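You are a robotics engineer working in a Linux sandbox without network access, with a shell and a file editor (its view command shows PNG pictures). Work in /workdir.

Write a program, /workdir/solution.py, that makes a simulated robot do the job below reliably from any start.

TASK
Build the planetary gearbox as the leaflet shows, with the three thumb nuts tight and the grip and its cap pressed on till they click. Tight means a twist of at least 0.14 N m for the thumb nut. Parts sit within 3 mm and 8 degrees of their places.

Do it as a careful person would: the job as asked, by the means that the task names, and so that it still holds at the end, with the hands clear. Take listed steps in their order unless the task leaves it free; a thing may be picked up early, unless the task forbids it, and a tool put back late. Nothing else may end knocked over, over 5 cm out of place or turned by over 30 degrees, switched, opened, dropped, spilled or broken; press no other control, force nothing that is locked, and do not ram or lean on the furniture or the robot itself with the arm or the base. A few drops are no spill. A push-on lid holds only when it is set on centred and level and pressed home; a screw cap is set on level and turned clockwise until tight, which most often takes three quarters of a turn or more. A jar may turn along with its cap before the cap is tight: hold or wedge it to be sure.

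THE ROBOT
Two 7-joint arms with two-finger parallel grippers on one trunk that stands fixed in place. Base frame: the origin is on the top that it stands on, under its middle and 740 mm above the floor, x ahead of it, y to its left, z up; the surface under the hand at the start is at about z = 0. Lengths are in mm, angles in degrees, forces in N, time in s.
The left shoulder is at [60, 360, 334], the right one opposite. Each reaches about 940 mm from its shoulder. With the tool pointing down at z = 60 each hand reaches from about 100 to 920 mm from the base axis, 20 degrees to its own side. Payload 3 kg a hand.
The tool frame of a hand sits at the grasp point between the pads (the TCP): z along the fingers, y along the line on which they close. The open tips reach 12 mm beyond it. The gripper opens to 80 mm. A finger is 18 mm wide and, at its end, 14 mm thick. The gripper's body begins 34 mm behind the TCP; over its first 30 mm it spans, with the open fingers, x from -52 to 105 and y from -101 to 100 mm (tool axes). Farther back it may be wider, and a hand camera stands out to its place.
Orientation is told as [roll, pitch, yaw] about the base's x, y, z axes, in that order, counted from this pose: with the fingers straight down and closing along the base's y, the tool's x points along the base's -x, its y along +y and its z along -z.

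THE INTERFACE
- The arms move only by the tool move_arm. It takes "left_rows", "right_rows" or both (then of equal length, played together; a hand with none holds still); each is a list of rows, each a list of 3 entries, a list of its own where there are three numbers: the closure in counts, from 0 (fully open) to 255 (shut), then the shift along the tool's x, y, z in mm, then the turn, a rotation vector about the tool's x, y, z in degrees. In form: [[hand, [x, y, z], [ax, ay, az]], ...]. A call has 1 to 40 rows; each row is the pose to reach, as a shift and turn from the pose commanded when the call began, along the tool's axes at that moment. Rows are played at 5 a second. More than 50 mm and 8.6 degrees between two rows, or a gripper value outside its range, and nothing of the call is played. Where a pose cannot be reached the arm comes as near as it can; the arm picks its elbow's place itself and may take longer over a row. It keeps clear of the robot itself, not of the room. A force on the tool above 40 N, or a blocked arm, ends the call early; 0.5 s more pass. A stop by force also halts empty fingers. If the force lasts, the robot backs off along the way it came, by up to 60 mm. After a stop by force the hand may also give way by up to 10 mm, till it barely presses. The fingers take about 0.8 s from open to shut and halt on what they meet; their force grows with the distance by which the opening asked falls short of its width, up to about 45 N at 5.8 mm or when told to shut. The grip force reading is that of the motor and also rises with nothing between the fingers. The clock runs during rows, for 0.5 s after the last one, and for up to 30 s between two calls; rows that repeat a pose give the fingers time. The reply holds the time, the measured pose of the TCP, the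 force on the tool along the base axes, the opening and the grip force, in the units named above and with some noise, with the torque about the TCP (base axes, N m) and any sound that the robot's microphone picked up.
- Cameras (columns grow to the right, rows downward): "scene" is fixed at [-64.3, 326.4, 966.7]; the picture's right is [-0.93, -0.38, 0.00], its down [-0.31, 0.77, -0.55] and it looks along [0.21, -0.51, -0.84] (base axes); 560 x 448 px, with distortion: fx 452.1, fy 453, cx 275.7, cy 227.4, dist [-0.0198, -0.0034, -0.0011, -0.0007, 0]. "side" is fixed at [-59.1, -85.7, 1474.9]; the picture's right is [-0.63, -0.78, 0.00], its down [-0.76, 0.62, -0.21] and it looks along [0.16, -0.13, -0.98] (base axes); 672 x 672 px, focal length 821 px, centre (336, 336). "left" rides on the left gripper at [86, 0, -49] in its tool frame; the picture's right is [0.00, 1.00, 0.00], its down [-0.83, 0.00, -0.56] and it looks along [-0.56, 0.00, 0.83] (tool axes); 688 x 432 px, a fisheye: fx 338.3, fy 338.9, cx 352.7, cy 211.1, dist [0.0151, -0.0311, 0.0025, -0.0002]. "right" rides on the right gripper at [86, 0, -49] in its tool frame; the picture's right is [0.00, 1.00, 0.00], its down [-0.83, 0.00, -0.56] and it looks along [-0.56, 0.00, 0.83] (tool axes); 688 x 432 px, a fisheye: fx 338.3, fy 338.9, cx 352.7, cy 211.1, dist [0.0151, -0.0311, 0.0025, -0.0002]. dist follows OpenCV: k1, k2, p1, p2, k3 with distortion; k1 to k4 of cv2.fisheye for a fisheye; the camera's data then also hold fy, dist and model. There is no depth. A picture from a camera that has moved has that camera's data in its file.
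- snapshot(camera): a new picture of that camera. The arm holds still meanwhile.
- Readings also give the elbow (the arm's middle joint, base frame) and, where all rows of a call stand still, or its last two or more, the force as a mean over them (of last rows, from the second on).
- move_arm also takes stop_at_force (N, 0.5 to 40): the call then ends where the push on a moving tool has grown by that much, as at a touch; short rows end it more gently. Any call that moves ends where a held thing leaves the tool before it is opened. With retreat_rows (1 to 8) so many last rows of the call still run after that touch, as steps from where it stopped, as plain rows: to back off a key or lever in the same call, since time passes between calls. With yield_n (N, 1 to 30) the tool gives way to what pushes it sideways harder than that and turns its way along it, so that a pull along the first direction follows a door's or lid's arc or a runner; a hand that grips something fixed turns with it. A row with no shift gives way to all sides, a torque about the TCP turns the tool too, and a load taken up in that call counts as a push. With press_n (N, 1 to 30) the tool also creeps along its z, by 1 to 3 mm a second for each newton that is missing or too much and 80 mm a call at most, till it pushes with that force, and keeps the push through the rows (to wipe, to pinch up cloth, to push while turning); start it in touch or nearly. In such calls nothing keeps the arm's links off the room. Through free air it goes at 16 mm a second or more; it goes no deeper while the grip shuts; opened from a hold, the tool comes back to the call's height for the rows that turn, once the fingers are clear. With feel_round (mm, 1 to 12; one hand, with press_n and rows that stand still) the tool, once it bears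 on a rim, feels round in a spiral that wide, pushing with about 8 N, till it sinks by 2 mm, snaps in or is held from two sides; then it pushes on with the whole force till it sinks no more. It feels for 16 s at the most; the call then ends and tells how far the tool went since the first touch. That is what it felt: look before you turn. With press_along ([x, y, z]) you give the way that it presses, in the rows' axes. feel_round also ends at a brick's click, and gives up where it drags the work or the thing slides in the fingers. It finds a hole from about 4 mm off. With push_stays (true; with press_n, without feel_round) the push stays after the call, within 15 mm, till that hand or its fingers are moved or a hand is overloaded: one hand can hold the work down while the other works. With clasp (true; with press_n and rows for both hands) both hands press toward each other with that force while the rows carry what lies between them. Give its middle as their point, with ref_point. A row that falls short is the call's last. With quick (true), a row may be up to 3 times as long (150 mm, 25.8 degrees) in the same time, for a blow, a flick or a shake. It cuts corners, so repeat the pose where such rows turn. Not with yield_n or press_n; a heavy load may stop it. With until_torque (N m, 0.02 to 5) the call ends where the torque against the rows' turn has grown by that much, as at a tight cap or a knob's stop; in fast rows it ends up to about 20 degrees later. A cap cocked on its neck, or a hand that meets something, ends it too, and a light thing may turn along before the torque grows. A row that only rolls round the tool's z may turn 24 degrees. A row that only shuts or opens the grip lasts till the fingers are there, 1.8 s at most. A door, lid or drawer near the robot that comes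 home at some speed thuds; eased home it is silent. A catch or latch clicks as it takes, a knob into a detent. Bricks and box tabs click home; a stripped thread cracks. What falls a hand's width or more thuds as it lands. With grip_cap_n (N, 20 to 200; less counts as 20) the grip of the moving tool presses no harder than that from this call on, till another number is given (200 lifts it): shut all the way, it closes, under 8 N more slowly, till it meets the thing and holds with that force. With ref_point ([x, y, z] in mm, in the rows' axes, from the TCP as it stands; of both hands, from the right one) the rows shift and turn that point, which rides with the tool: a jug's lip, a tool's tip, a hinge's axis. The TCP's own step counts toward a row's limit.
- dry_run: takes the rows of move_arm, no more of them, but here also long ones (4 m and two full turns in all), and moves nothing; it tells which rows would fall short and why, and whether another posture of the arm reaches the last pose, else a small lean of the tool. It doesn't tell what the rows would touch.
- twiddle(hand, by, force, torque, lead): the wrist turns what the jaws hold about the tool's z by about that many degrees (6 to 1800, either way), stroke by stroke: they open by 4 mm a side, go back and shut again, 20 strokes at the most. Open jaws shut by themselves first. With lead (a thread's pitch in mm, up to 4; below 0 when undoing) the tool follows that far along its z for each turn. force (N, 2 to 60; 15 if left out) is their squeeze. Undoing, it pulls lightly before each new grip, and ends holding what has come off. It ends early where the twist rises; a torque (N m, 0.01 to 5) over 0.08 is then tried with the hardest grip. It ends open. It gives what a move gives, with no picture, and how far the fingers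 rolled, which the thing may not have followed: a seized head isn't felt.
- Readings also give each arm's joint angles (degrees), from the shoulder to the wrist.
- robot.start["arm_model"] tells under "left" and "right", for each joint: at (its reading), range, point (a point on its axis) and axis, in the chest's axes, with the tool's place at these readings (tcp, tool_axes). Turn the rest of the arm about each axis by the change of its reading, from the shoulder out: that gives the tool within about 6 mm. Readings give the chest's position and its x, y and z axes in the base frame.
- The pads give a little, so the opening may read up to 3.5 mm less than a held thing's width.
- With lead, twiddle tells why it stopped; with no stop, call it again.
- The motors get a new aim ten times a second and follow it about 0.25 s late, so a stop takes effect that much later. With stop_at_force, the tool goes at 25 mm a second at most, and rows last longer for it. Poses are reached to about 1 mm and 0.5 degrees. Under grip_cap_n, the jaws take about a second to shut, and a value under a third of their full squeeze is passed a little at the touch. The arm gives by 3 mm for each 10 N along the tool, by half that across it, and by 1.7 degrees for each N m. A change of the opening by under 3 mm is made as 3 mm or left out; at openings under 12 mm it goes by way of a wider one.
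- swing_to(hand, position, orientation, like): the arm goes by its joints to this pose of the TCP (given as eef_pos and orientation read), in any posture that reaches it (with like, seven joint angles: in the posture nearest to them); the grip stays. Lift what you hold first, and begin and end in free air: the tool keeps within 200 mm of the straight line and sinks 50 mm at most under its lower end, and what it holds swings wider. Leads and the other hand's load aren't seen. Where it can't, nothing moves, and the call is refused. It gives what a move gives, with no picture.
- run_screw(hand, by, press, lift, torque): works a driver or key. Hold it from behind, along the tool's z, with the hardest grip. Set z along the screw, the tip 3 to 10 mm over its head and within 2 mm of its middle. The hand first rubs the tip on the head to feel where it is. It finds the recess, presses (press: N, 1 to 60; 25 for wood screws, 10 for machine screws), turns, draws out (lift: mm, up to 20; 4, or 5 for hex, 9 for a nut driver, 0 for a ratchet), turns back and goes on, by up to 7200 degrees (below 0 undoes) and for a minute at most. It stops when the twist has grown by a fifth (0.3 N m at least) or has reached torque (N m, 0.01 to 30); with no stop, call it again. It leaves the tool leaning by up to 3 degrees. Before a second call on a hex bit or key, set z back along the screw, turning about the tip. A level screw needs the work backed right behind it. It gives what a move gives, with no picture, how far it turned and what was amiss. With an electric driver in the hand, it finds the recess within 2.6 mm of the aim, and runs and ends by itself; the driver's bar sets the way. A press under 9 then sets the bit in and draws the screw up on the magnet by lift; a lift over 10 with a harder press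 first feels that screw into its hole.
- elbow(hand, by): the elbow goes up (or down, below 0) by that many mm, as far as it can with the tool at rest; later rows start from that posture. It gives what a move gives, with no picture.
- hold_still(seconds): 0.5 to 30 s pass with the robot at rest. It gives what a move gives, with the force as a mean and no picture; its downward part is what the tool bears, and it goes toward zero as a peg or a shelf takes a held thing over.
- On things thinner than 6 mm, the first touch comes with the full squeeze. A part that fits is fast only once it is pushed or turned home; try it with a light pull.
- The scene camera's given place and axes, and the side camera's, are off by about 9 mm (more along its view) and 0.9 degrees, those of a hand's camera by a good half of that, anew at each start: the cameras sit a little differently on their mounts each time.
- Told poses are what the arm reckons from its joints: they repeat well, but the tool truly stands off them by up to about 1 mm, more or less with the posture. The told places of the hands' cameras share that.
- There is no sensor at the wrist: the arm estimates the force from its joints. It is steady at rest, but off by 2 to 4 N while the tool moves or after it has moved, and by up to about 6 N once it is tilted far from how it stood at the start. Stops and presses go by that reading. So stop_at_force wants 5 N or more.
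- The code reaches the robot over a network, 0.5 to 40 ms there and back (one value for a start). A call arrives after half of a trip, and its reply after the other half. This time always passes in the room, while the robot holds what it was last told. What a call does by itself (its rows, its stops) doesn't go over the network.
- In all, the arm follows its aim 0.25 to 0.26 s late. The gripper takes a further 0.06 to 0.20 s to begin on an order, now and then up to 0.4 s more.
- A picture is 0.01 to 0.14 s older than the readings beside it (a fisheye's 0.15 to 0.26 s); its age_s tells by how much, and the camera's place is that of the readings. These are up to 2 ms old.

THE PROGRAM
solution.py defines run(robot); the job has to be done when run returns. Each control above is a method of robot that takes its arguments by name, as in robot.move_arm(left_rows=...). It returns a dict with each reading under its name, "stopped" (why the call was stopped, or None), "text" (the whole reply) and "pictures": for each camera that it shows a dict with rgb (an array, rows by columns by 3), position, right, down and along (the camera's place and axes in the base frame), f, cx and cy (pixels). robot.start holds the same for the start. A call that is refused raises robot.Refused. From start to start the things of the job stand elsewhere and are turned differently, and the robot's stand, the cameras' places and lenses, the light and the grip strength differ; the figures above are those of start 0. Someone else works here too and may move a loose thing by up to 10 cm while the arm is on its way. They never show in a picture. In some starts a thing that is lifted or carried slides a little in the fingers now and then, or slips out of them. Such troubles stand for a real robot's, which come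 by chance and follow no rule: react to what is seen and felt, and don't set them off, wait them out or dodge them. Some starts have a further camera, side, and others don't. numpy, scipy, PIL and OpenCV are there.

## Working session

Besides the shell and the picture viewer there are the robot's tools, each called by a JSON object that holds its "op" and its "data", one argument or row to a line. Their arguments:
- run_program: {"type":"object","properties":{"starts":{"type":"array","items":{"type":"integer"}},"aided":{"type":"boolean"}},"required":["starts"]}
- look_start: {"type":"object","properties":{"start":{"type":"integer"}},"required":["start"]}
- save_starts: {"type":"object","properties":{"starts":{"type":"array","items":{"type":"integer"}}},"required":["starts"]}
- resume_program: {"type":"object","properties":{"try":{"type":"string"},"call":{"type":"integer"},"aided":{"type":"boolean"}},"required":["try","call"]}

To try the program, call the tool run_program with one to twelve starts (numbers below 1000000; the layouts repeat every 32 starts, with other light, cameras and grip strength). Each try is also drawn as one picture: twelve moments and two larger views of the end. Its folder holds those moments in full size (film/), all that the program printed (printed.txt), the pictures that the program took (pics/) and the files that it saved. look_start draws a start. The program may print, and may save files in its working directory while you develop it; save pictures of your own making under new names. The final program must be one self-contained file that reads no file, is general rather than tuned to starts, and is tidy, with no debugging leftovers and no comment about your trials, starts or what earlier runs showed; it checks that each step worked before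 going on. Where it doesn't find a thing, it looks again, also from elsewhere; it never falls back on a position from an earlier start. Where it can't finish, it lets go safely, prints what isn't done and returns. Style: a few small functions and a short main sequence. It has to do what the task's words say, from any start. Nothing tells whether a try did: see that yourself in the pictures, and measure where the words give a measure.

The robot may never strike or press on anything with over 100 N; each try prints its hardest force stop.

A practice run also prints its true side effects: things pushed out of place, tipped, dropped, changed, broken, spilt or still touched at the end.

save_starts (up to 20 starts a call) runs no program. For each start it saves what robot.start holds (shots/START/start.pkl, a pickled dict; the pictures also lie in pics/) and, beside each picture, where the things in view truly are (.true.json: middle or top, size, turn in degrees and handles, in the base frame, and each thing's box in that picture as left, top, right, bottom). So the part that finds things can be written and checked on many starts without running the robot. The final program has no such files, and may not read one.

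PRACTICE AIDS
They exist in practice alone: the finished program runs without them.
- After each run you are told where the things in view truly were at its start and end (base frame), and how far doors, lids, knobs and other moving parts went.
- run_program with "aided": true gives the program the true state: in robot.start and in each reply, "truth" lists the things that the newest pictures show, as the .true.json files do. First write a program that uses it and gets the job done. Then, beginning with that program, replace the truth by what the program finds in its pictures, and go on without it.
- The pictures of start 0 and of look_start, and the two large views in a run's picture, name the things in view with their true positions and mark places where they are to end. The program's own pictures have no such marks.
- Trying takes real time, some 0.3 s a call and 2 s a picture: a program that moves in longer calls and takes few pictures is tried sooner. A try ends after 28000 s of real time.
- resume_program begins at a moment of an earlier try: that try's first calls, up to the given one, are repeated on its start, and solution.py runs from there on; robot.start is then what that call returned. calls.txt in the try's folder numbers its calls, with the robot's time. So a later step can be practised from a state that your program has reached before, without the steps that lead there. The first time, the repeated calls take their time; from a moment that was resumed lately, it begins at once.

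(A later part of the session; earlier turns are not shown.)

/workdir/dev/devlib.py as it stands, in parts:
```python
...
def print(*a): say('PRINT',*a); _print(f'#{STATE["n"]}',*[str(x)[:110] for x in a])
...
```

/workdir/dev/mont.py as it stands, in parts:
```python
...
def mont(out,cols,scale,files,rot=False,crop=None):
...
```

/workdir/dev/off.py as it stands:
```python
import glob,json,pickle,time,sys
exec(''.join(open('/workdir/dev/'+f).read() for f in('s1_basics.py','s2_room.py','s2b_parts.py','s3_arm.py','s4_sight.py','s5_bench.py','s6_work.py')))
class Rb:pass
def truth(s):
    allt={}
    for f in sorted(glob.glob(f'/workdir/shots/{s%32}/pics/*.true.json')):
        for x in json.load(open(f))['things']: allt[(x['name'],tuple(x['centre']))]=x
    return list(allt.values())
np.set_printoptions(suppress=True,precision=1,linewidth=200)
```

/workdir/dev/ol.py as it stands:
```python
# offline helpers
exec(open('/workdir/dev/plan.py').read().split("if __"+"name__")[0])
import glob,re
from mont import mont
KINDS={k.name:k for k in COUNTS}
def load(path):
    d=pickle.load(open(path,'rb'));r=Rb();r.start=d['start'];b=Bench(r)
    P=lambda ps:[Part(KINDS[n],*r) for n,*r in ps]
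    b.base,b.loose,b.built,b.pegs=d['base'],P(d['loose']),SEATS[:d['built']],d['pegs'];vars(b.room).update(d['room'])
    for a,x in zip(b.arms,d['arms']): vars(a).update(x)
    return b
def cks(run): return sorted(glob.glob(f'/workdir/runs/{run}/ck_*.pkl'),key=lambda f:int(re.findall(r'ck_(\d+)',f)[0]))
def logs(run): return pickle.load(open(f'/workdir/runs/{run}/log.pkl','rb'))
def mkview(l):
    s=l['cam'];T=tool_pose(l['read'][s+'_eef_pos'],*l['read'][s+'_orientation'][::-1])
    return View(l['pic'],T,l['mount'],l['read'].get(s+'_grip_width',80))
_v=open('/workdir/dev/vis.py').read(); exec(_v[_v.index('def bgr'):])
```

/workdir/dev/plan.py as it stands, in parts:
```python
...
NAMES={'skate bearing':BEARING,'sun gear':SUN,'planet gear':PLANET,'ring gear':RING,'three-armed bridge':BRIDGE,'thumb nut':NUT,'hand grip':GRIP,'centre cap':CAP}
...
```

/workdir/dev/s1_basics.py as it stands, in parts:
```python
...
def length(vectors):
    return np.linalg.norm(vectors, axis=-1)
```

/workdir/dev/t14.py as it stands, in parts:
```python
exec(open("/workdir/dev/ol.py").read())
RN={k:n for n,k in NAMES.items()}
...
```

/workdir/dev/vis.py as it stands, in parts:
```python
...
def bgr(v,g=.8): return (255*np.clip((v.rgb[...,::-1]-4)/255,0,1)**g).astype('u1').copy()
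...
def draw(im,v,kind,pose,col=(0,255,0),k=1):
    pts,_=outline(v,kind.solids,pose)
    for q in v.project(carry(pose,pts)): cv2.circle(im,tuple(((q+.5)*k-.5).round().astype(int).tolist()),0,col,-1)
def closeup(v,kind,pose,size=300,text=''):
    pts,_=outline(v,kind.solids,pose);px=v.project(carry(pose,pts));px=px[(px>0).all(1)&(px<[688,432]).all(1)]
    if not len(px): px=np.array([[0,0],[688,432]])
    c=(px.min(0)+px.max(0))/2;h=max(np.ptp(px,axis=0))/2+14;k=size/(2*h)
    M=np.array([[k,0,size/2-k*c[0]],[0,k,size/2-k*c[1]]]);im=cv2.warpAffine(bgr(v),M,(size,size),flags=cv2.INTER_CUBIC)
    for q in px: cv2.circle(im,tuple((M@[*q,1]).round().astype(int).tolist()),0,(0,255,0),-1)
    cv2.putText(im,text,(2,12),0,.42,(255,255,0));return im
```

```bash
cd /workdir/runs; awk '/CHECKPOINT.*seat 8 /,/^#54[0-9] /' 018_start103/out.txt | grep -v "picture\|retreat\|grip t" | cut -c1-250 | awk '!/lower/ || c++<24 || /left the/' | head -110
```

```text
CHECKPOINT 335 seat 8 ring gear
PLAN ring gear [212.71 345.51   0.  ] 0.93 right cost 4.2 lean 0 open 28.7 suits True
#337 l swing approach t339.6 [507.6, 157.9, 365.7] [0.4, 0.2, -44.8] F [0.4, 0.2, -1.1] Mz -0.04 w 33.8 
#338 l swing approach t341.5 [421.6, 359.7, 657.1] [-0.1, -0.1, 0.0] F [0.9, 0.4, -0.9] Mz -0.01 w 33.8 
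#339 r swing approach t344.2 [265.9, 301.8, 87.8] [-0.1, 0.0, 50.6] F [0.5, 0.0, 0.2] Mz 0.07 w 28.5 
#344 r move_ pick_up t346.6 [266.9, 301.5, 33.0] [0.1, 0.0, 50.5] F [-1.2, 0.0, -0.1] Mz -0.07 w 28.5 
#345 r move_ pick_up stop_at_force=10 t347.9 [266.4, 300.8, 17.7] [0.0, 0.0, 50.6] F [-0.6, -0.3, 0.3] Mz 0.1 w 28.5 
   fit pick_up ring gear at [213.47 345.03  -0.42] yaw 5.5 tilt [0. 0.] moved [-0.14  0.21 -0.42] in tool [-0.41 68.99 18.52] share [0.96 0.74]
   fit pick_up ring gear at [213.82 344.84  -0.52] yaw 5.6 tilt [-0.  0.] moved [ 0.35 -0.19  0.  ] in tool [-0.48 68.59 18.52] share [0.71]
#352 r swing insert t353.7 [284.6, 294.1, 138.1] [-2.0, -0.4, 48.9] F [-0.9, 0.8, -1.3] Mz 0.13 w 15.8 
#353 r swing insert t355.7 [387.8, 54.8, 128.9] [0.0, 0.1, 35.2] F [-0.7, 0.8, -1.9] Mz 0.01 w 15.7 
#354 r swing insert t356.5 [378.9, 43.5, 93.7] [0.0, 0.1, 35.2] F [0.2, 1.1, -1.7] Mz 0.07 w 15.7 
   fit see_hold ring gear at [339.73  99.71  76.43] yaw -9.8 tilt [0.16 0.12] moved [0.   0.   0.15] in tool [-0.49 68.59 18.37] share [0.03]
   fit see_hold ring gear at [339.73  99.71  76.83] yaw -9.4 tilt [0.16 0.12] moved [0.  0.  0.4] in tool [-0.49 68.59 17.97] share [0.03]
   fit base_shift base at [339.96  99.49  -0.16] yaw 0.1 tilt [0. 0.] moved [ 0.1  -0.64  0.  ] in tool [-0.68 68.28 94.96] share [0.76]
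#358 r move_ lower t358.7 [378.9, 42.9, 52.4] [0.2, 0.2, 34.7] F [-0.2, -1.1, 0.1] Mz 0.15 w 15.5 
#359 r move_ lower stop_at_force=12 t360.6 [380.3, 42.1, 42.2] [0.4, 0.2, 34.3] F [0.2, -0.4, 2.1] Mz -0.11 w 15.6 {'stopped': "stopped in row 7 (right hand): FORCE"}
#360 r move_ lower stop_at_force=30 t361.3 [379.4, 42.1, 43.9] [0.2, 0.1, 34.5] F [1.6, -0.5, -0.8] Mz -0.14 w 15.5 
#361 r move_ lower stop_at_force=30 t362.0 [380.3, 43.7, 44.7] [-0.5, -0.2, 35.8] F [1.9, -1.1, 2.7] Mz -0.12 w 15.5 
#362 r move_ lower stop_at_force=12 t363.4 [380.6, 43.0, 43.4] [-0.1, -0.1, 35.7] F [1.6, -2.8, 4.5] Mz 0.0 w 15.5 {'stopped': "stopped in row 4 (right hand): FORCE"}
#363 r move_ lower stop_at_force=30 t364.3 [380.1, 43.6, 45.0] [-0.7, -0.5, 36.1] F [1.1, -1.1, 1.3] Mz -0.01 w 15.4 
#364 r move_ lower stop_at_force=30 t365.2 [376.9, 42.0, 45.9] [-0.3, -0.7, 33.7] F [6.3, -1.8, 1.7] Mz 0.0 w 15.4 
#365 r move_ lower stop_at_force=12 t366.6 [377.5, 41.5, 43.6] [0.2, -0.5, 33.5] F [1.1, -3.5, 4.2] Mz -0.02 w 15.5 {'stopped': "stopped in row 4 (right hand): FORCE"}
#366 r move_ lower stop_at_force=30 t367.3 [377.5, 41.6, 45.2] [0.0, -0.5, 33.6] F [-0.1, -1.0, -0.6] Mz 0.02 w 15.4 
#367 r move_ lower stop_at_force=30 t368.1 [380.1, 45.0, 45.1] [-0.3, 0.0, 36.0] F [-0.9, -0.4, 0.3] Mz 0.18 w 0.0 {'stopped': 'stopped in row 2 (right hand): the held thing left the tool; the commanded pose is now the measured one'}
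PRINT Trying again, since the ring gear has left the fingers.
#369 r swing look_at_seat t370.2 [339.7, 99.9, 104.2] [0.0, 0.0, 60.3] F [-0.6, -1.7, 0.4] Mz 0.03 w 0.0 
   fit look_at_seat ring gear at [342.45  99.49  12.64] yaw -4.1 tilt [0. 0.] moved [ 2.59 -0.64  0.8 ] in tool [-0.48 -2.34 91.86] share [0.82]
   fit base_shift base at [340.15  99.96  -0.16] yaw 0.1 tilt [0. 0.] moved [ 0.29 -0.17  0.  ] in tool [  0.28  -0.11 104.66] share [0.98]
CHECKPOINT 372 seat 9 bridge
PLAN bridge [426.69 215.95   0.  ] 0.98 right cost 1.7 lean 0 open 26.6 suits True
#374 r swing approach t375.0 [402.7, 210.4, 100.0] [-0.3, 0.2, 14.1] F [-1.6, -0.2, 0.6] Mz 0.09 w 26.9 
#379 r move_ pick_up t377.6 [402.9, 209.5, 43.7] [-0.2, 0.1, 14.3] F [0.7, 0.5, -0.1] Mz 0.01 w 26.9 
#380 r move_ pick_up stop_at_force=10 t378.9 [402.4, 209.0, 30.6] [-0.2, 0.1, 14.3] F [0.8, -0.2, 0.6] Mz 0.02 w 26.9 
   fit pick_up bridge at [426.74 214.86  -0.27] yaw 74.4 tilt [0. 0.] moved [ 0.28  0.   -0.27] in tool [-25.14  -0.03  30.63] share [0.98 0.94]
   fit pick_up bridge at [426.83 214.79  -0.37] yaw 74.2 tilt [0. 0.] moved [ 0.09 -0.07  0.  ] in tool [-25.2   -0.13  30.63] share [0.93]
#387 r swing insert t385.2 [371.9, 154.4, 153.2] [-0.5, 0.2, 37.1] F [1.6, -0.6, 0.0] Mz 0.13 w 14.0 
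#388 r swing insert t386.5 [326.6, 78.7, 106.8] [-0.2, -0.1, 60.0] F [0.8, 0.4, -1.0] Mz 0.12 w 14.0 
   fit see_hold bridge at [339.64 100.39  75.93] yaw 119.8 tilt [-0.05 -0.09] moved [ 0.    0.   -0.05] in tool [-25.2   -0.12  30.67] share [0.94]
   fit see_hold bridge at [339.64 100.39  75.94] yaw 119.8 tilt [-0.05 -0.09] moved [-0.   -0.    0.01] in tool [-25.2   -0.12  30.66] share [0.94]
   fit base_shift base at [339.86 100.01  -0.16] yaw 0.1 tilt [0. 0.] moved [ 0.   -0.12  0.  ] in tool [-24.99  -0.24 106.76] share [0.98]
#392 r move_ lower t388.3 [327.5, 77.9, 96.6] [-0.2, -0.1, 59.9] F [1.3, -0.4, 1.0] Mz -0.05 w 14.0 
#393 r move_ lower stop_at_force=12 t391.8 [327.2, 78.6, 54.6] [-0.2, 0.0, 60.0] F [-1.1, 0.3, -0.3] Mz 0.19 w 14.0 
#394 r move_ lower stop_at_force=8 t393.5 [327.3, 78.8, 51.3] [-0.2, 0.1, 60.0] F [-1.2, -2.6, 5.1] Mz 0.24 w 14.0 
#397 r swing look_at_seat t397.4 [339.3, 100.2, 104.5] [-0.2, 0.1, 59.9] F [-0.1, 0.9, 1.0] Mz 0.05 w 23.0 
   fit look_at_seat bridge at [339.77 100.27  20.5 ] yaw 0.0 tilt [0. 0.] moved [-0.09  0.15 -0.34] in tool [-0.44 -0.12 84.1 ] share [0.82]
   fit base_shift base at [339.74 100.06  -0.16] yaw 0.1 tilt [0. 0.] moved [-0.13 -0.06  0.  ] in tool [ -0.24  -0.12 104.76] share [0.97]
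CHECKPOINT 400 seat 10 thumb nut
PLAN thumb nut [434.18 521.94   0.  ] 1.00 left cost 1.6 lean 0 open 36.6 suits True
#402 r swing approach t403.1 [536.1, -92.1, 392.5] [-0.4, 0.2, 29.8] F [-0.7, -1.0, 1.1] Mz 0.22 w 23.0 
#403 r swing approach t404.7 [421.8, -359.7, 657.0] [0.0, 0.0, 0.2] F [0.6, -1.3, 0.4] Mz 0.02 w 23.0 
#404 l swing approach t406.5 [553.9, 461.6, 354.8] [0.1, 0.2, 15.0] F [-0.5, -0.8, -0.8] Mz -0.02 w 36.9 
#405 l swing approach t408.3 [433.9, 521.7, 85.7] [-0.2, 0.0, 30.1] F [-0.6, -0.4, -0.7] Mz 0.03 w 36.9 
#410 l move_ pick_up t410.9 [434.9, 521.6, 32.4] [-0.1, 0.0, 30.0] F [0.2, 0.0, -0.2] Mz 0.03 w 36.9 
#411 l move_ pick_up stop_at_force=10 t412.4 [434.8, 522.2, 16.2] [-0.1, 0.0, 30.0] F [0.7, 0.6, 2.1] Mz 0.06 w 36.9 
   fit pick_up thumb nut at [435.15 522.48  -1.07] yaw 0.0 tilt [0. 0.] moved [ 0.37  0.31 -1.07] in tool [-0.66  0.08 17.07] share [1.   0.88]
   fit pick_up thumb nut at [435.1  522.38  -1.17] yaw 0.0 tilt [-0.  0.] moved [-0.05 -0.1   0.  ] in tool [-0.57  0.02 17.07] share [0.83]
PRINT Trying again, since stopped in row 3 (left hand): the held thing left the tool; the commanded pose is now the measured one.
PLAN thumb nut [426.27 424.11   0.  ] 1.00 left cost 0.5 lean 0 open 36.6 suits True
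#419 l swing approach t420.7 [426.4, 423.3, 85.9] [0.0, -0.1, 15.1] F [0.4, 0.4, -0.4] Mz -0.02 w 37.0 
#424 l move_ pick_up t423.1 [426.0, 423.1, 31.8] [0.0, -0.1, 15.1] F [0.2, -0.4, -1.3] Mz 0.1 w 37.0 
#425 l move_ pick_up stop_at_force=10 t424.6 [425.7, 423.0, 15.7] [0.0, -0.1, 15.1] F [1.1, 0.9, -0.4] Mz -0.03 w 37.0 
   fit pick_up thumb nut at [426.18 423.48  -0.71] yaw 0.0 tilt [0. 0.] moved [ 0.42  0.28 -0.71] in tool [-0.56  0.34 16.61] share [1.   0.87]
   fit pick_up thumb nut at [426.26 423.23  -0.81] yaw 0.0 tilt [0. 0.] moved [ 0.18 -0.25  0.  ] in tool [-0.66  0.05 16.61] share [0.79]
PRINT Trying again, since stopped in row 3 (left hand): the held thing left the tool; the commanded pose is now the measured one.
PLAN thumb nut [398.59 509.73   0.  ] 1.00 left cost 0.4 lean 0 open 36.6 suits True
#433 l swing approach t432.8 [398.5, 509.9, 86.3] [-0.2, -0.1, 30.3] F [0.0, 0.0, -0.1] Mz -0.03 w 37.0 
#438 l move_ pick_up t435.3 [398.1, 511.8, 32.6] [-0.1, -0.1, 30.1] F [0.5, 0.2, 0.4] Mz 0.06 w 37.0 
#439 l move_ pick_up stop_at_force=10 t436.8 [398.6, 512.1, 15.7] [-0.1, -0.1, 30.1] F [-1.2, 0.6, 0.4] Mz -0.12 w 37.0 
   fit pick_up thumb nut at [400.07 513.09  -3.22] yaw 0.0 tilt [0. 0.] moved [ 1.67  1.1  -3.22] in tool [-1.82  0.1  18.93] share [1.  0.9]
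   fit pick_up thumb nut at [400.23 513.01  -3.22] yaw 0.0 tilt [0. 0.] moved [ 0.16 -0.08  0.  ] in tool [-1.92 -0.05 18.93] share [0.83]
#446 l swing insert t444.2 [380.7, 100.9, 94.7] [-0.1, -0.1, -44.9] F [0.4, 1.1, -1.1] Mz 0.03 w 23.6 
   fit see_hold thumb nut at [382.43  99.86  76.2 ] yaw -74.9 tilt [0. 0.] moved [0.   0.   0.23] in tool [-1.92 -0.05 18.7 ] share [0.68]
   fit see_hold thumb nut at [382.43  99.86  76.22] yaw -74.9 tilt [0. 0.] moved [0.   0.   0.02] in tool [-1.92 -0.05 18.68] share [0.69]
   fit base_shift base at [340.37  99.27  -0.3 ] yaw 0.2 tilt [0. 0.] moved [-0.04 -0.6   0.  ] in tool [ 27.63 -29.97  95.2 ] share [0.82]
#450 l move_ lower t446.1 [381.2, 101.3, 84.5] [-0.1, -0.1, -44.8] F [-0.2, 0.4, -0.5] Mz -0.01 w 23.6 
#451 l move_ lower stop_at_force=12 t447.2 [381.7, 100.6, 76.3] [-0.1, -0.1, -44.8] F [0.4, 0.6, -0.6] Mz -0.03 w 23.6 
#452 l move_ lower stop_at_force=8 t448.9 [381.2, 101.1, 70.3] [-0.1, -0.1, -44.8] F [0.4, 0.3, 0.3] Mz -0.06 w 23.6 
#455 l swing look_at_seat t452.1 [382.7, 99.8, 106.3] [-0.1, -0.2, -29.7] F [0.0, 0.2, -0.7] Mz -0.04 w 32.6 
   fit look_at_seat thumb nut at [382.03  99.86  51.3 ] yaw 0.2 tilt [0. 0.] moved [-0.38 -0.18 -2.9 ] in tool [ 0.62 -0.14 54.89] share [0.32]
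#459 l swing look_at_seat t455.0 [382.2, 99.4, 105.2] [-0.1, -0.1, 15.1] F [0.6, 0.2, -0.3] Mz -0.03 w 32.6 
#460 l swing look_at_seat t456.8 [382.4, 99.5, 105.6] [-0.1, -0.1, 60.0] F [0.4, 1.4, -0.3] Mz 0.03 w 32.6 
   fit look_at_seat thumb nut at [382.96 100.68  44.92] yaw 0.2 tilt [0. 0.] moved [ 0.54  0.64 -9.28] in tool [-1.06  0.25 60.68] share [0.6]
#464 l swing look_at_seat t460.1 [382.7, 99.9, 105.5] [-0.1, -0.1, -0.2] F [-0.3, 0.7, -0.9] Mz 0.0 w 32.6 
#465 l swing look_at_seat t462.1 [382.7, 99.8, 105.3] [-0.1, 0.0, -60.2] F [1.1, 0.4, 0.6] Mz -0.01 w 32.6 
#466 l swing look_at_seat t464.2 [382.6, 99.7, 106.2] [-0.1, 0.0, -120.1] F [-1.0, 0.0, 0.9] Mz -0.1 w 32.6 
   fit look_at_seat thumb nut at [381.91 100.06  47.04] yaw 0.2 tilt [0. 0.] moved [-0.5   0.02 -7.16] in tool [ 0.02 -0.58 59.16] share [0.42]
PLAN thumb nut [426.56 426.36   0.  ] 1.00 left cost 0.8 lean 0 open 36.6 suits True
#471 l swing approach t469.4 [426.4, 427.0, 85.7] [-0.1, 0.0, -15.0] F [1.3, 1.1, 0.7] Mz -0.06 w 36.6 
#476 l move_ pick_up t471.8 [427.2, 426.2, 31.7] [-0.1, 0.0, -15.0] F [-0.4, 0.4, 0.2] Mz 0.04 w 36.6 
#477 l move_ pick_up stop_at_force=10 t473.4 [426.9, 426.1, 15.7] [-0.1, 0.0, -15.0] F [0.5, 1.6, 0.5] Mz 0.01 w 36.6 
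   fit pick_up thumb nut at [427.19 425.73  -1.13] yaw 0.0 tilt [0. 0.] moved [ 0.54 -0.33 -1.13] in tool [-0.56 -0.2  16.53] share [1.   0.91]
   fit pick_up thumb nut at [427.13 425.89  -1.13] yaw -0.0 tilt [ 0. -0.] moved [-0.06  0.16  0.  ] in tool [-0.47 -0.06 16.53] share [0.89]
#484 l swing insert t480.4 [382.5, 99.9, 92.7] [-0.1, 0.1, -44.8] F [-0.1, 0.2, 0.1] Mz -0.12 w 23.6 
   fit see_hold thumb nut at [382.75  99.83  76.32] yaw -29.8 tilt [ 0.07 -0.07] moved [ 0.   -0.    0.26] in tool [-0.47 -0.06 16.28] share [0.77]
   fit see_hold thumb nut at [382.75  99.83  76.31] yaw -29.8 tilt [ 0.07 -0.07] moved [-0.    0.   -0.01] in tool [-0.47 -0.06 16.28] share [0.76]
   fit base_shift base at [340.37  99.12  -0.3 ] yaw 0.2 tilt [0. 0.] moved [-0.05 -0.75  0.  ] in tool [ 28.97 -30.3   93.  ] share [0.84]
#488 l move_ lower t482.2 [381.7, 99.7, 82.7] [-0.1, 0.1, -44.8] F [0.6, 1.0, 0.2] Mz -0.06 w 23.6 
#489 l move_ lower stop_at_force=12 t483.3 [382.1, 99.1, 76.2] [-0.1, 0.1, -44.8] F [-0.7, 0.3, 6.9] Mz -0.01 w 23.6 
#490 l move_ lower stop_at_force=8 t484.8 [382.5, 98.8, 76.2] [-0.1, 0.1, -44.8] F [-0.4, 0.7, 1.0] Mz -0.01 w 23.5 {'stopped': "stopped in row 5 (left hand): FORCE"}
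#491 l move_ lower stop_at_force=30 t485.8 [381.8, 99.9, 79.0] [-0.1, 0.1, -44.8] F [-0.9, 0.1, -0.5] Mz 0.05 w 23.5 
#492 l move_ lower stop_at_force=30 t486.5 [383.2, 99.8, 78.7] [-0.1, 0.1, -38.0] F [-0.2, 0.8, -2.1] Mz -0.09 w 23.5 
#493 l move_ lower stop_at_force=12 t487.4 [383.3, 99.8, 76.2] [-0.1, 0.1, -38.0] F [-1.6, 1.1, 7.8] Mz -0.05 w 23.5 
#494 l move_ lower stop_at_force=8 t488.8 [383.5, 99.5, 76.2] [-0.1, 0.1, -38.0] F [-1.3, 0.3, 2.0] Mz -0.05 w 23.5 {'stopped': "stopped in row 4 (left hand): FORCE"}
#495 l move_ lower stop_at_force=30 t489.5 [383.5, 99.7, 79.2] [-0.1, 0.1, -38.0] F [0.9, -0.4, -0.2] Mz -0.11 w 23.5 
PRINT Trying again, since the thumb nut does not go into its place.
#538 l swing put_down t536.4 [395.1, -67.4, 86.4] [0.1, 0.1, -45.0] F [1.4, 0.7, -0.8] Mz 0.06 w 23.5 
```

```bash
cd /workdir/dev; cat mont.py; sed -n '/def bgr/,$p' vis.py; python3 - <<'E'
exec(open('ol.py').read())
L=logs('018_start119');l=L[-1];print(l['truth'][10] if l['truth'] else None)
for t in l['truth']: print(t['name'],{k:v for k,v in t.items() if k not in('name','box')})
E
```

```text
import sys,cv2,numpy as np
# usage: mont.py out cols scale [rot] files...
def mont(out,cols,scale,files,rot=False,crop=None):
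    ims=[]
    for f in files:
        im=cv2.imread(f) if isinstance(f,str) else f
        if crop: im=im[crop[1]:crop[3],crop[0]:crop[2]]
        if rot: im=im[::-1,::-1]
        im=cv2.resize(im,None,fx=scale,fy=scale,interpolation=cv2.INTER_CUBIC if scale>1 else cv2.INTER_AREA)
        if isinstance(f,str): cv2.putText(im,f.split('/')[-1][:-4],(4,14),0,.5,(255,255,0),1)
        ims.append(im)
    h=max(i.shape[0] for i in ims);w=max(i.shape[1] for i in ims)
    R=-(-len(ims)//cols);W=np.zeros((R*h,cols*w,3),np.uint8)
    for k,i in enumerate(ims): W[(k//cols)*h:(k//cols)*h+i.shape[0],(k%cols)*w:(k%cols)*w+i.shape[1]]=i
    cv2.imwrite(out,W)
if __name__=='__main__':
    a=sys.argv[1:];out,cols,scale=a[0],int(a[1]),float(a[2]);a=a[3:];rot=False;crop=None
    if a[0]=='rot':rot=True;a=a[1:]
    if a[0].startswith('crop='):crop=[int(v) for v in a[0][5:].split(',')];a=a[1:]
    mont(out,cols,scale,a,rot,crop)
def bgr(v,g=.8): return (255*np.clip((v.rgb[...,::-1]-4)/255,0,1)**g).astype('u1').copy()
NAMES={'skate bearing':BEARING,'sun gear':SUN,'planet gear':PLANET,'ring gear':RING,'three-armed bridge':BRIDGE,'thumb nut':NUT,'hand grip':GRIP,'centre cap':CAP}
def draw(im,v,kind,pose,col=(0,255,0),k=1):
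    pts,_=outline(v,kind.solids,pose)
    for q in v.project(carry(pose,pts)): cv2.circle(im,tuple(((q+.5)*k-.5).round().astype(int).tolist()),0,col,-1)
def closeup(v,kind,pose,size=300,text=''):
    pts,_=outline(v,kind.solids,pose);px=v.project(carry(pose,pts));px=px[(px>0).all(1)&(px<[688,432]).all(1)]
    if not len(px): px=np.array([[0,0],[688,432]])
    c=(px.min(0)+px.max(0))/2;h=max(np.ptp(px,axis=0))/2+14;k=size/(2*h)
    M=np.array([[k,0,size/2-k*c[0]],[0,k,size/2-k*c[1]]]);im=cv2.warpAffine(bgr(v),M,(size,size),flags=cv2.INTER_CUBIC)
    for q in px: cv2.circle(im,tuple((M@[*q,1]).round().astype(int).tolist()),0,(0,255,0),-1)
    cv2.putText(im,text,(2,12),0,.42,(255,255,0));return im
{'name': 'thumb nut', 'centre': [382.0, 0.0, 54.0], 'size': [25.0, 25.0, 14.0], 'yaw': -73.0, 'tilt': 0, 'foot_top_z': [47.0, 61.0]}
skate bearing {'centre': [340.0, 0.0, 18.0], 'size': [22.0, 22.0, 7.0], 'yaw': -71.0, 'tilt': 0, 'foot_top_z': [14.0, 21.0]}
skate bearing {'centre': [382.0, 0.0, 18.0], 'size': [22.0, 22.0, 7.0], 'yaw': -58.0, 'tilt': 0, 'foot_top_z': [14.0, 21.0]}
skate bearing {'centre': [319.0, 36.0, 18.0], 'size': [22.0, 22.0, 7.0], 'yaw': -56.0, 'tilt': 0, 'foot_top_z': [14.0, 21.0]}
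skate bearing {'centre': [319.0, -37.0, 18.0], 'size': [22.0, 22.0, 7.0], 'yaw': -57.0, 'tilt': 0, 'foot_top_z': [14.0, 21.0]}
sun gear {'centre': [340.0, 0.0, 36.0], 'size': [48.0, 48.0, 45.0], 'yaw': 61.0, 'tilt': 0, 'foot_top_z': [14.0, 59.0]}
planet gear {'centre': [319.0, -37.0, 26.0], 'size': [47.0, 47.0, 24.0], 'yaw': -91.0, 'tilt': 0, 'foot_top_z': [14.0, 38.0]}
planet gear {'centre': [382.0, 0.0, 26.0], 'size': [47.0, 47.0, 24.0], 'yaw': -60.0, 'tilt': 0, 'foot_top_z': [14.0, 38.0]}
planet gear {'centre': [319.0, 37.0, 26.0], 'size': [47.0, 47.0, 24.0], 'yaw': 60.0, 'tilt': 0, 'foot_top_z': [14.0, 38.0]}
ring gear {'centre': [340.0, 0.0, 20.0], 'size': [154.0, 154.0, 15.0], 'yaw': 170.0, 'tilt': 0, 'foot_top_z': [12.0, 27.0]}
three-armed bridge {'centre': [335.0, 10.0, 34.0], 'size': [95.0, 85.0, 26.0], 'yaw': 30.0, 'tilt': 0, 'foot_top_z': [21.0, 47.0]}
thumb nut {'centre': [382.0, 0.0, 54.0], 'size': [25.0, 25.0, 14.0], 'yaw': -73.0, 'tilt': 0, 'foot_top_z': [47.0, 61.0]}
thumb nut {'centre': [319.0, 36.0, 54.0], 'size': [25.0, 25.0, 14.0], 'yaw': -126.0, 'tilt': 0, 'foot_top_z': [47.0, 61.0]}
thumb nut {'centre': [319.0, -36.0, 54.0], 'size': [25.0, 25.0, 14.0], 'yaw': 75.0, 'tilt': 0, 'foot_top_z': [47.0, 61.0]}
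hand grip {'centre': [340.0, 0.0, 65.0], 'size': [47.0, 47.0, 35.0], 'yaw': -150.0, 'tilt': 0, 'foot_top_z': [48.0, 83.0]}
centre cap {'centre': [340.0, 0.0, 84.0], 'size': [22.0, 22.0, 15.0], 'yaw': -140.0, 'tilt': 0, 'foot_top_z': [77.0, 92.0]}
bearing holder {'centre': [234.0, -202.0, 10.0], 'size': [156.0, 44.0, 20.0], 'yaw': -86.0, 'tilt': 0, 'foot_top_z': [0.0, 20.0]}
```

```bash
cd /workdir/dev; cat > sh.py <<'E'
# usage: sh.py run out cols size  call-numbers...   (closeups round the last fit, or whole picture if size=0)
exec(open('/workdir/dev/ol.py').read())
run,out,cols,size=sys.argv[1],sys.argv[2],int(sys.argv[3]),int(sys.argv[4]);L=logs(run);ims=[]
for n in sys.argv[5:]:
    whole=n.endswith('w');n=int(n.rstrip('w'))
    l=min(L,key=lambda l:abs(l['n']-n));v=mkview(l);fits=[f for f in l.get('fits',[]) if f[0] in KINDS]
    if fits and not whole: ims.append(closeup(v,KINDS[fits[-1][0]],fits[-1][1],size,f"{l['n']} {l['tag']}"))
    else:
        im=bgr(v)
        for name,p in fits[-1:]: draw(im,v,KINDS[name],p)
        im=cv2.resize(im[::-1,::-1],None,fx=size/432,fy=size/432,interpolation=cv2.INTER_AREA);cv2.putText(im,f"{l['n']} {l['tag']}",(2,12),0,.42,(255,255,0));ims.append(im)
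    if fits:
        p=fits[-1][1];T=[t for t in l['truth'] or [] if NAMES.get(t['name']) is KINDS[fits[-1][0]]]
        if T: t=min(T,key=lambda t:length(np.array(t['centre'])-p[:3,3]));print(l['n'],l['tag'],p[:3,3],{k:x for k,x in t.items() if k not in('box',)})
mont(out,cols,1,ims)
E
python3 sh.py 018_start103 /tmp/a.png 3 300 350w 357w 372w 415w 441w 458w; python3 sh.py 018_start119 /tmp/b.png 2 300 206 206w;  awk '/CHECKPOINT.*seat 9 /,/^#48[0-9] /' ../runs/018_start127/out.txt | grep -v "retreat\|grip t" | cut -c1-250 | awk '!/lower/ || c++<6 || /left the/' | head -50
```

```text
350 pick_up [213.8 344.8  -0.5] {'name': 'ring gear', 'centre': [214.0, 344.0, 8.0], 'size': [154.0, 154.0, 15.0], 'yaw': -15.0, 'tilt': 0, 'foot_top_z': [0.0, 15.0]}
357 see_hold [339.7  99.7  76.8] {'name': 'ring gear', 'centre': [343.0, 99.0, 65.0], 'size': [154.0, 154.0, 15.0], 'yaw': -32.0, 'tilt': 26, 'foot_top_z': [11.0, 120.0]}
372 look_at_seat [342.4  99.5  12.6] {'name': 'ring gear', 'centre': [342.0, 99.0, 21.0], 'size': [154.0, 154.0, 15.0], 'yaw': -34.0, 'tilt': 1, 'foot_top_z': [12.0, 29.0]}
416 pick_up [435.1 522.4  -1.2] {'name': 'thumb nut', 'centre': [434.0, 521.0, 7.0], 'size': [25.0, 25.0, 14.0], 'yaw': -180.0, 'tilt': 0, 'foot_top_z': [0.0, 14.0]}
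441 pick_up [400.1 513.1  -3.2] {'name': 'thumb nut', 'centre': [400.0, 513.0, 7.0], 'size': [25.0, 25.0, 14.0], 'yaw': 8.0, 'tilt': 180, 'foot_top_z': [0.0, 14.0]}
458 look_at_seat [382.   99.9  51.3] {'name': 'thumb nut', 'centre': [382.0, 100.0, 54.0], 'size': [25.0, 25.0, 14.0], 'yaw': -66.0, 'tilt': 180, 'foot_top_z': [47.0, 61.0]}
206 pick_up [ 238.4 -257.    14.6] {'name': 'skate bearing', 'centre': [238.0, -256.0, 19.0], 'size': [22.0, 22.0, 7.0], 'yaw': -87.0, 'tilt': 0, 'foot_top_z': [15.0, 22.0]}
206 pick_up [ 238.4 -257.    14.6] {'name': 'skate bearing', 'centre': [238.0, -256.0, 19.0], 'size': [22.0, 22.0, 7.0], 'yaw': -87.0, 'tilt': 0, 'foot_top_z': [15.0, 22.0]}
CHECKPOINT 407 seat 9 bridge
PLAN bridge [308.91 427.4    0.  ] 1.00 left cost 14.4 lean 0 open 26.6 suits True
#409 r swing approach t443.5 [496.4, -142.4, 363.2] [-0.8, 0.1, 29.8] F [-0.3, -1.0, 0.3] Mz 0.03 w 25.2 
#410 r swing approach t445.5 [421.0, -360.0, 656.2] [0.1, -0.1, 0.1] F [-1.0, -0.6, 0.7] Mz 0.21 w 25.2 
#411 l swing approach t447.4 [618.2, 244.2, 531.6] [-46.4, -9.6, 16.1] F [-0.9, 1.3, -2.5] Mz -0.01 w 26.9 
#412 l swing approach t449.3 [653.9, 393.3, 303.7] [-54.5, 13.9, 77.0] F [0.4, -0.9, 0.7] Mz -0.23 w 26.9 
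#413 l swing approach t451.3 [328.4, 412.4, 100.1] [-0.1, -0.1, 143.4] F [1.0, -0.4, 0.6] Mz 0.01 w 26.9 
#416 picture 74 approach q [-54  14  51 149 152 -24 -15]
#418 l move_ pick_up t454.2 [329.6, 413.4, 44.3] [-0.1, -0.1, 143.3] F [-1.2, -1.4, -0.6] Mz -0.1 w 26.9 
#419 l move_ pick_up stop_at_force=10 t455.6 [329.7, 413.6, 30.0] [0.0, -0.1, 143.3] F [-0.4, -0.2, 0.7] Mz 0.2 w 26.9 
#421 picture 75 pick_up q [-26  23  27 150 132 -14   9]
   fit pick_up bridge at [309.31 428.66  -0.51] yaw 83.3 tilt [0. 0.] moved [-0.46  0.4  -0.51] in tool [-25.15   0.18  30.85] share [0.94 0.9 ]
#424 picture 76 pick_up q [-26  23  27 150 132 -14   9]
   fit pick_up bridge at [309.06 428.96  -0.61] yaw 83.3 tilt [0. 0.] moved [-0.36  0.3   0.  ] in tool [-25.62   0.15  30.85] share [0.89]
#426 l swing insert t462.8 [469.5, 369.0, 106.7] [-19.9, 3.5, 92.5] F [0.8, -0.1, -0.4] Mz -0.04 w 13.9 
#427 l swing insert t464.4 [521.5, 198.5, 136.4] [-25.8, -1.3, 38.5] F [-1.1, 2.3, -1.4] Mz 0.07 w 13.9 
#428 l swing insert t466.9 [277.3, -28.2, 106.0] [-0.6, 0.1, -60.3] F [-0.7, 1.4, -0.7] Mz 0.08 w 13.9 
#431 picture 77 see_hold q [ 59   9   2 148   0  23   1]
   fit see_hold bridge at [290.09 -50.41  82.68] yaw -120.3 tilt [0.04 0.14] moved [0.   0.02 6.75] in tool [-25.63   0.14  24.11] share [0.28]
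   fit see_hold bridge at [290.09 -50.41  82.82] yaw -120.5 tilt [0.04 0.14] moved [0.   0.   0.13] in tool [-25.63   0.14  23.97] share [0.26]
   fit base_shift base at [290.18 -50.28  -0.36] yaw -0.1 tilt [0. 0.] moved [-0.17 -0.07  0.  ] in tool [-25.28   0.57 107.15] share [0.92]
#432 l move_ lower t468.8 [277.5, -28.2, 90.8] [-0.2, -0.1, -59.8] F [-0.6, 0.3, 3.6] Mz -0.05 w 13.9 
#433 l move_ lower stop_at_force=12 t470.3 [278.3, -29.6, 88.2] [-0.1, -0.3, -59.8] F [2.3, -2.3, 0.9] Mz -0.05 w 13.9 {'stopped': "stopped in row 5 (left hand): FORCE"}
#434 l move_ lower stop_at_force=30 t471.2 [277.4, -28.4, 90.9] [-0.1, -0.3, -59.8] F [2.9, -1.7, 0.6] Mz 0.07 w 13.9 
#435 l move_ lower stop_at_force=30 t472.0 [275.2, -28.8, 91.5] [-0.4, -0.1, -58.5] F [1.0, -3.4, -0.3] Mz -0.05 w 13.9 
#436 l move_ lower stop_at_force=12 t473.3 [275.8, -30.5, 88.4] [-0.4, -0.3, -58.5] F [0.0, -2.2, 1.8] Mz -0.03 w 13.9 {'stopped': "stopped in row 4 (left hand): FORCE"}
#437 l move_ lower stop_at_force=30 t474.3 [275.0, -28.9, 91.1] [-0.2, -0.1, -58.5] F [-0.4, -3.8, 0.0] Mz 0.0 w 13.9 
PRINT Trying again, since the bridge does not go into its place.
#471 l swing put_down t511.3 [348.8, 44.0, 137.8] [0.3, 0.0, -105.3] F [-0.3, -1.5, 0.8] Mz 0.07 w 13.9 
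#472 l swing put_down t513.4 [344.1, 161.1, 94.0] [-0.1, 0.0, -149.6] F [1.2, -0.1, 0.4] Mz 0.09 w 13.9 
#475 picture 78 see_hold q [  36    0   -1  165    0   15 -114]
   fit see_hold bridge at [322.03 147.84  76.62] yaw 150.2 tilt [-0.09 -0.05] moved [-0.01 -0.01  6.49] in tool [-25.64   0.13  17.48] share [0.28]
   fit see_hold bridge at [322.03 147.84  76.81] yaw 152.0 tilt [-0.09 -0.05] moved [-0.  -0.   0.2] in tool [-25.64   0.13  17.29] share [0.34]
#476 l move_ put_down stop_at_force=10 t517.7 [344.6, 160.7, 41.6] [-0.3, -0.1, -151.1] F [-0.2, -0.9, 0.2] Mz 0.01 w 13.9 {'stopped': "stopped in row 13 (left hand): FORCE"}
PRINT Trying again, since the bridge meets something above the table.
#478 l swing put_down t521.8 [344.6, 160.2, 87.3] [-0.2, 0.0, -151.6] F [-0.6, -1.1, 0.9] Mz -0.05 w 13.9 
#481 picture 79 see_hold q [  35    1    0  165    0   14 -116]
```

View /tmp/a.png

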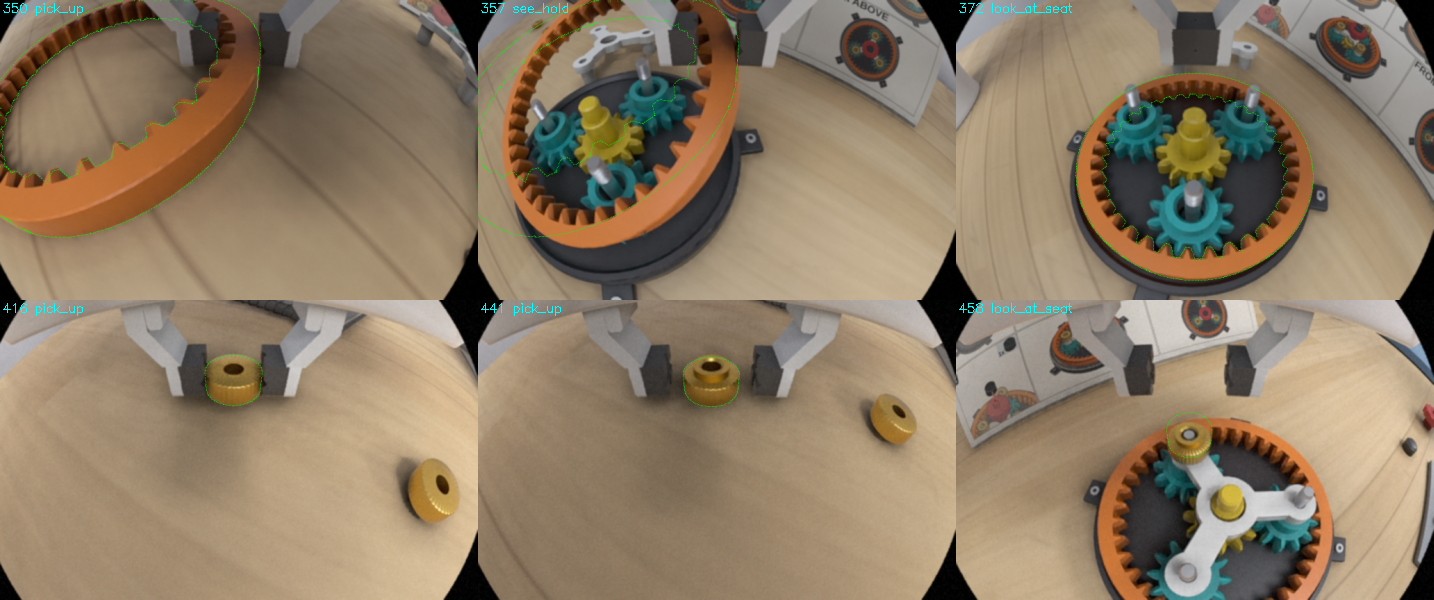

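View /tmp/b.png

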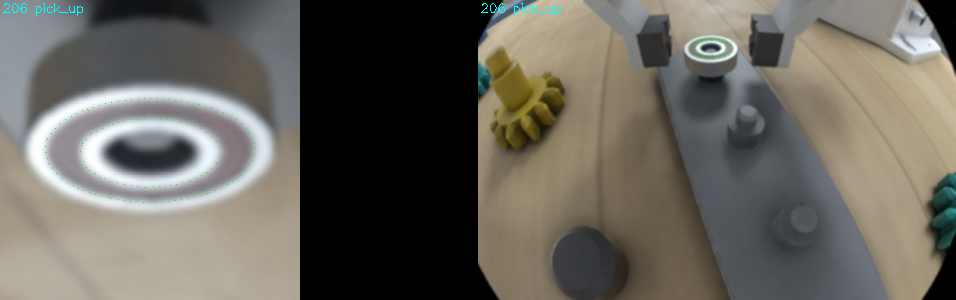

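```bash
cd /workdir/dev
python3 sh.py 018_start127 /tmp/a.png 2 300 431w 475w; python3 sh.py 018_start115 /tmp/b.png 2 300 160w 208w >/dev/null; awk '/^#1[4-9][0-9] /,/^#22[0-9] /' ../runs/018_start115/out.txt | grep -v "retreat\|grip t\|picture" | cut -c1-220 | awk '!/lower/ || c++<12' | head -48; python3 -c "
from mont import mont
mont('/tmp/c.png',2,1,['/tmp/a.png','/tmp/b.png'][:1])"
```

```text
431 see_hold [290.1 -50.4  82.8] {'name': 'three-armed bridge', 'centre': [286.0, -62.0, 105.0], 'size': [95.0, 85.0, 26.0], 'yaw': 154.0, 'tilt': 36, 'foot_top_z': [58.0, 151.0]}
475 see_hold [322.  147.8  76.8] {'name': 'three-armed bridge', 'centre': [310.0, 152.0, 88.0], 'size': [95.0, 85.0, 26.0], 'yaw': 64.0, 'tilt': 27, 'foot_top_z': [48.0, 128.0]}
   fit see_hold bearing at [340.79 -49.71  74.39] yaw 134.5 tilt [-0.05  0.09] moved [ 0.   -0.   -0.02] in tool [-1.81  0.03 10.32] share [0.99]
   fit see_hold bearing at [340.79 -49.71  74.39] yaw 134.5 tilt [-0.05  0.09] moved [ 0. -0. -0.] in tool [-1.81  0.03 10.32] share [0.99]
   fit base_shift base at [340.81 -49.68  -1.66] yaw -0.3 tilt [0. 0.] moved [0.27 0.05 0.  ] in tool [-1.52  0.33 86.36] share [0.77]
#141 l move_ lower t156.7 [340.0, -48.1, 38.4] [-0.2, -0.2, -60.8] F [1.9, 1.0, 0.5] Mz -0.13 w 20.6 
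#142 l move_ lower stop_at_force=12 t157.8 [339.5, -48.0, 30.2] [-0.2, -0.2, -60.8] F [1.0, -1.7, 2.2] Mz -0.04 w 20.6 
#143 l move_ lower stop_at_force=8 t159.0 [339.6, -48.5, 26.2] [-0.2, -0.2, -60.8] F [1.2, -1.3, 0.5] Mz 0.05 w 20.6 
#146 l swing look_at_seat t162.5 [340.2, -49.5, 105.2] [-0.2, -0.2, -60.3] F [2.2, -0.4, 0.4] Mz -0.02 w 30.7 
   fit look_at_seat bearing at [340.48 -50.25  11.83] yaw -0.3 tilt [0. 0.] moved [-0.07 -0.52 -1.02] in tool [-0.38  0.25 93.17] share [0.99]
   fit base_shift base at [340.53 -49.75  -1.66] yaw -0.3 tilt [0. 0.] moved [-0.02 -0.03  0.  ] in tool [  0.08   0.58 106.65] share [0.87]
CHECKPOINT 149 seat 1 bearing
PLAN bearing [ 161.44 -221.13   15.  ] 0.74 left cost 9.0 lean 0 open 34 suits True
#151 l swing approach t168.2 [162.1, -220.4, 99.9] [0.2, -0.1, -90.1] F [1.8, 0.2, 0.3] Mz -0.11 w 33.6 
#156 l move_ pick_up t170.9 [162.3, -221.5, 40.4] [0.2, 0.0, -90.0] F [0.8, -0.1, 0.6] Mz -0.09 w 33.6 
#157 l move_ pick_up stop_at_force=10 t172.8 [161.2, -222.0, 29.1] [0.2, 0.0, -90.0] F [0.1, 0.1, 0.9] Mz -0.07 w 33.6 
   fit pick_up bearing at [ 161.42 -222.14   14.18] yaw 0.0 tilt [0. 0.] moved [-0.13 -0.62 -0.82] in tool [-0.14  0.17 14.92] share [0.99 1.  ]
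   fit pick_up bearing at [ 161.27 -222.24   14.08] yaw -0.0 tilt [0. 0.] moved [-0.15 -0.1  -0.  ] in tool [-0.24  0.02 14.92] share [0.99]
#164 l swing insert t180.3 [381.4, -50.4, 89.0] [0.5, 0.1, -45.5] F [-0.6, 2.1, 1.6] Mz -0.09 w 20.4 
   fit see_hold bearing at [381.76 -50.45  73.99] yaw 44.5 tilt [-0.14 -0.28] moved [ 0.   0.  -0.1] in tool [-0.24  0.02 15.01] share [0.99]
   fit see_hold bearing at [381.76 -50.45  73.98] yaw 44.5 tilt [-0.14 -0.28] moved [ 0.  0. -0.] in tool [-0.24  0.02 15.02] share [0.99]
   fit base_shift base at [340.75 -50.2   -1.66] yaw -0.3 tilt [0. 0.] moved [ 0.2  -0.48  0.  ] in tool [ 28.54 -29.72  90.45] share [0.83]
#168 l move_ lower t183.1 [382.4, -50.0, 80.9] [0.2, -0.2, -45.5] F [2.0, -1.1, 1.1] Mz -0.01 w 20.4 
#169 l move_ lower stop_at_force=12 t184.9 [382.5, -50.5, 71.9] [0.2, -0.1, -45.5] F [0.7, 0.2, 0.3] Mz 0.05 w 20.4 {'stopped': "stopped in row 6 (left hand): FORCE"}
#170 l move_ lower stop_at_force=30 t185.6 [382.7, -50.3, 75.8] [0.2, -0.1, -45.5] F [1.1, 0.1, -1.0] Mz 0.02 w 20.4 
#171 l move_ lower stop_at_force=30 t186.6 [383.4, -49.0, 75.3] [0.2, -0.2, -37.2] F [1.2, -0.8, 0.2] Mz -0.01 w 20.4 
#172 l move_ lower stop_at_force=12 t187.9 [382.9, -49.9, 70.4] [0.1, -0.1, -37.3] F [-1.4, 1.0, 0.4] Mz 0.01 w 20.4 {'stopped': "stopped in row 4 (left hand): FORCE"}
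#173 l move_ lower stop_at_force=30 t188.7 [384.5, -48.7, 73.6] [0.1, -0.2, -37.2] F [-0.1, 2.8, 0.3] Mz 0.0 w 20.4 
#174 l move_ lower stop_at_force=30 t189.7 [382.1, -50.4, 73.4] [0.1, 0.4, -53.1] F [1.1, 1.3, 1.9] Mz 0.03 w 20.4 
#175 l move_ lower stop_at_force=12 t191.2 [382.3, -50.2, 68.6] [0.1, 0.3, -53.0] F [1.4, 0.4, 2.6] Mz 0.03 w 20.4 {'stopped': "stopped in row 5 (left hand): FORCE"}
#176 l move_ lower stop_at_force=30 t192.2 [382.3, -50.6, 71.3] [0.1, 0.4, -53.0] F [2.7, 1.7, 0.9] Mz 0.03 w 20.4 
PRINT Trying again, since the bearing does not go into its place.
#207 l swing put_down t228.4 [346.2, -212.1, 85.2] [0.3, 0.0, -60.1] F [1.1, 0.4, 1.7] Mz -0.04 w 20.7 
   fit see_hold bearing at [ 346.19 -211.79   74.43] yaw 29.9 tilt [-0.05  0.09] moved [-0.    0.01  4.34] in tool [-0.24  0.03 10.68] share [0.17]
   fit see_hold bearing at [ 346.19 -211.79   74.4 ] yaw 29.9 tilt [-0.05  0.09] moved [ 0.   -0.   -0.03] in tool [-0.24  0.03 10.7 ] share [0.18]
#211 l move_ put_down stop_at_force=10 t233.2 [346.0, -212.2, 19.0] [0.2, -0.1, -60.1] F [-0.1, -2.3, -1.7] Mz 0.01 w 20.7 
#212 l move_ put_down stop_at_force=6 t235.4 [346.0, -211.9, 14.8] [0.2, -0.1, -60.1] F [0.0, -0.2, 0.3] Mz 0.0 w 20.7 {'stopped': "stopped in row 8 (left hand): FORCE"}
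#215 l swing look_at_seat t239.6 [382.2, -49.4, 105.2] [0.2, -0.1, -60.1] F [1.5, 0.0, 0.4] Mz -0.05 w 33.7 
   fit look_at_seat bearing at [382.55 -49.93  12.84] yaw -0.3 tilt [0. 0.] moved [0. 0. 0.] in tool [-0.35 -0.1  92.16] share [0.]
#219 l swing look_at_seat t242.8 [382.4, -49.9, 104.9] [0.3, -0.2, -15.2] F [1.0, 0.4, 1.6] Mz -0.12 w 33.7 
#220 l swing look_at_seat t244.6 [382.3, -50.1, 105.3] [-0.1, -0.1, 30.1] F [-0.3, -0.1, -1.0] Mz -0.13 w 33.7 
```

View /tmp/a.png

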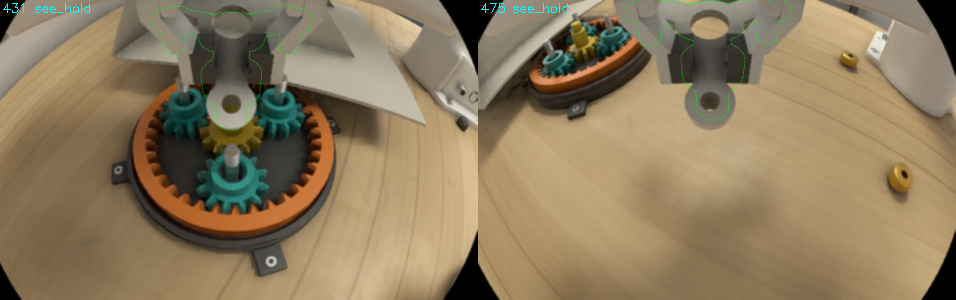

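```bash
cd /workdir/dev; ls ../runs/018_start127/film; python3 sh.py 018_start127 /tmp/a.png 2 400 406w 416w 431w 475w >/dev/null
```

```text
00_0s.png
01_24s.png
02_49s.png
03_79s.png
04_117s.png
05_146s.png
06_190s.png
07_239s.png
08_298s.png
09_396s.png
10_489s.png
11_604s.png
```

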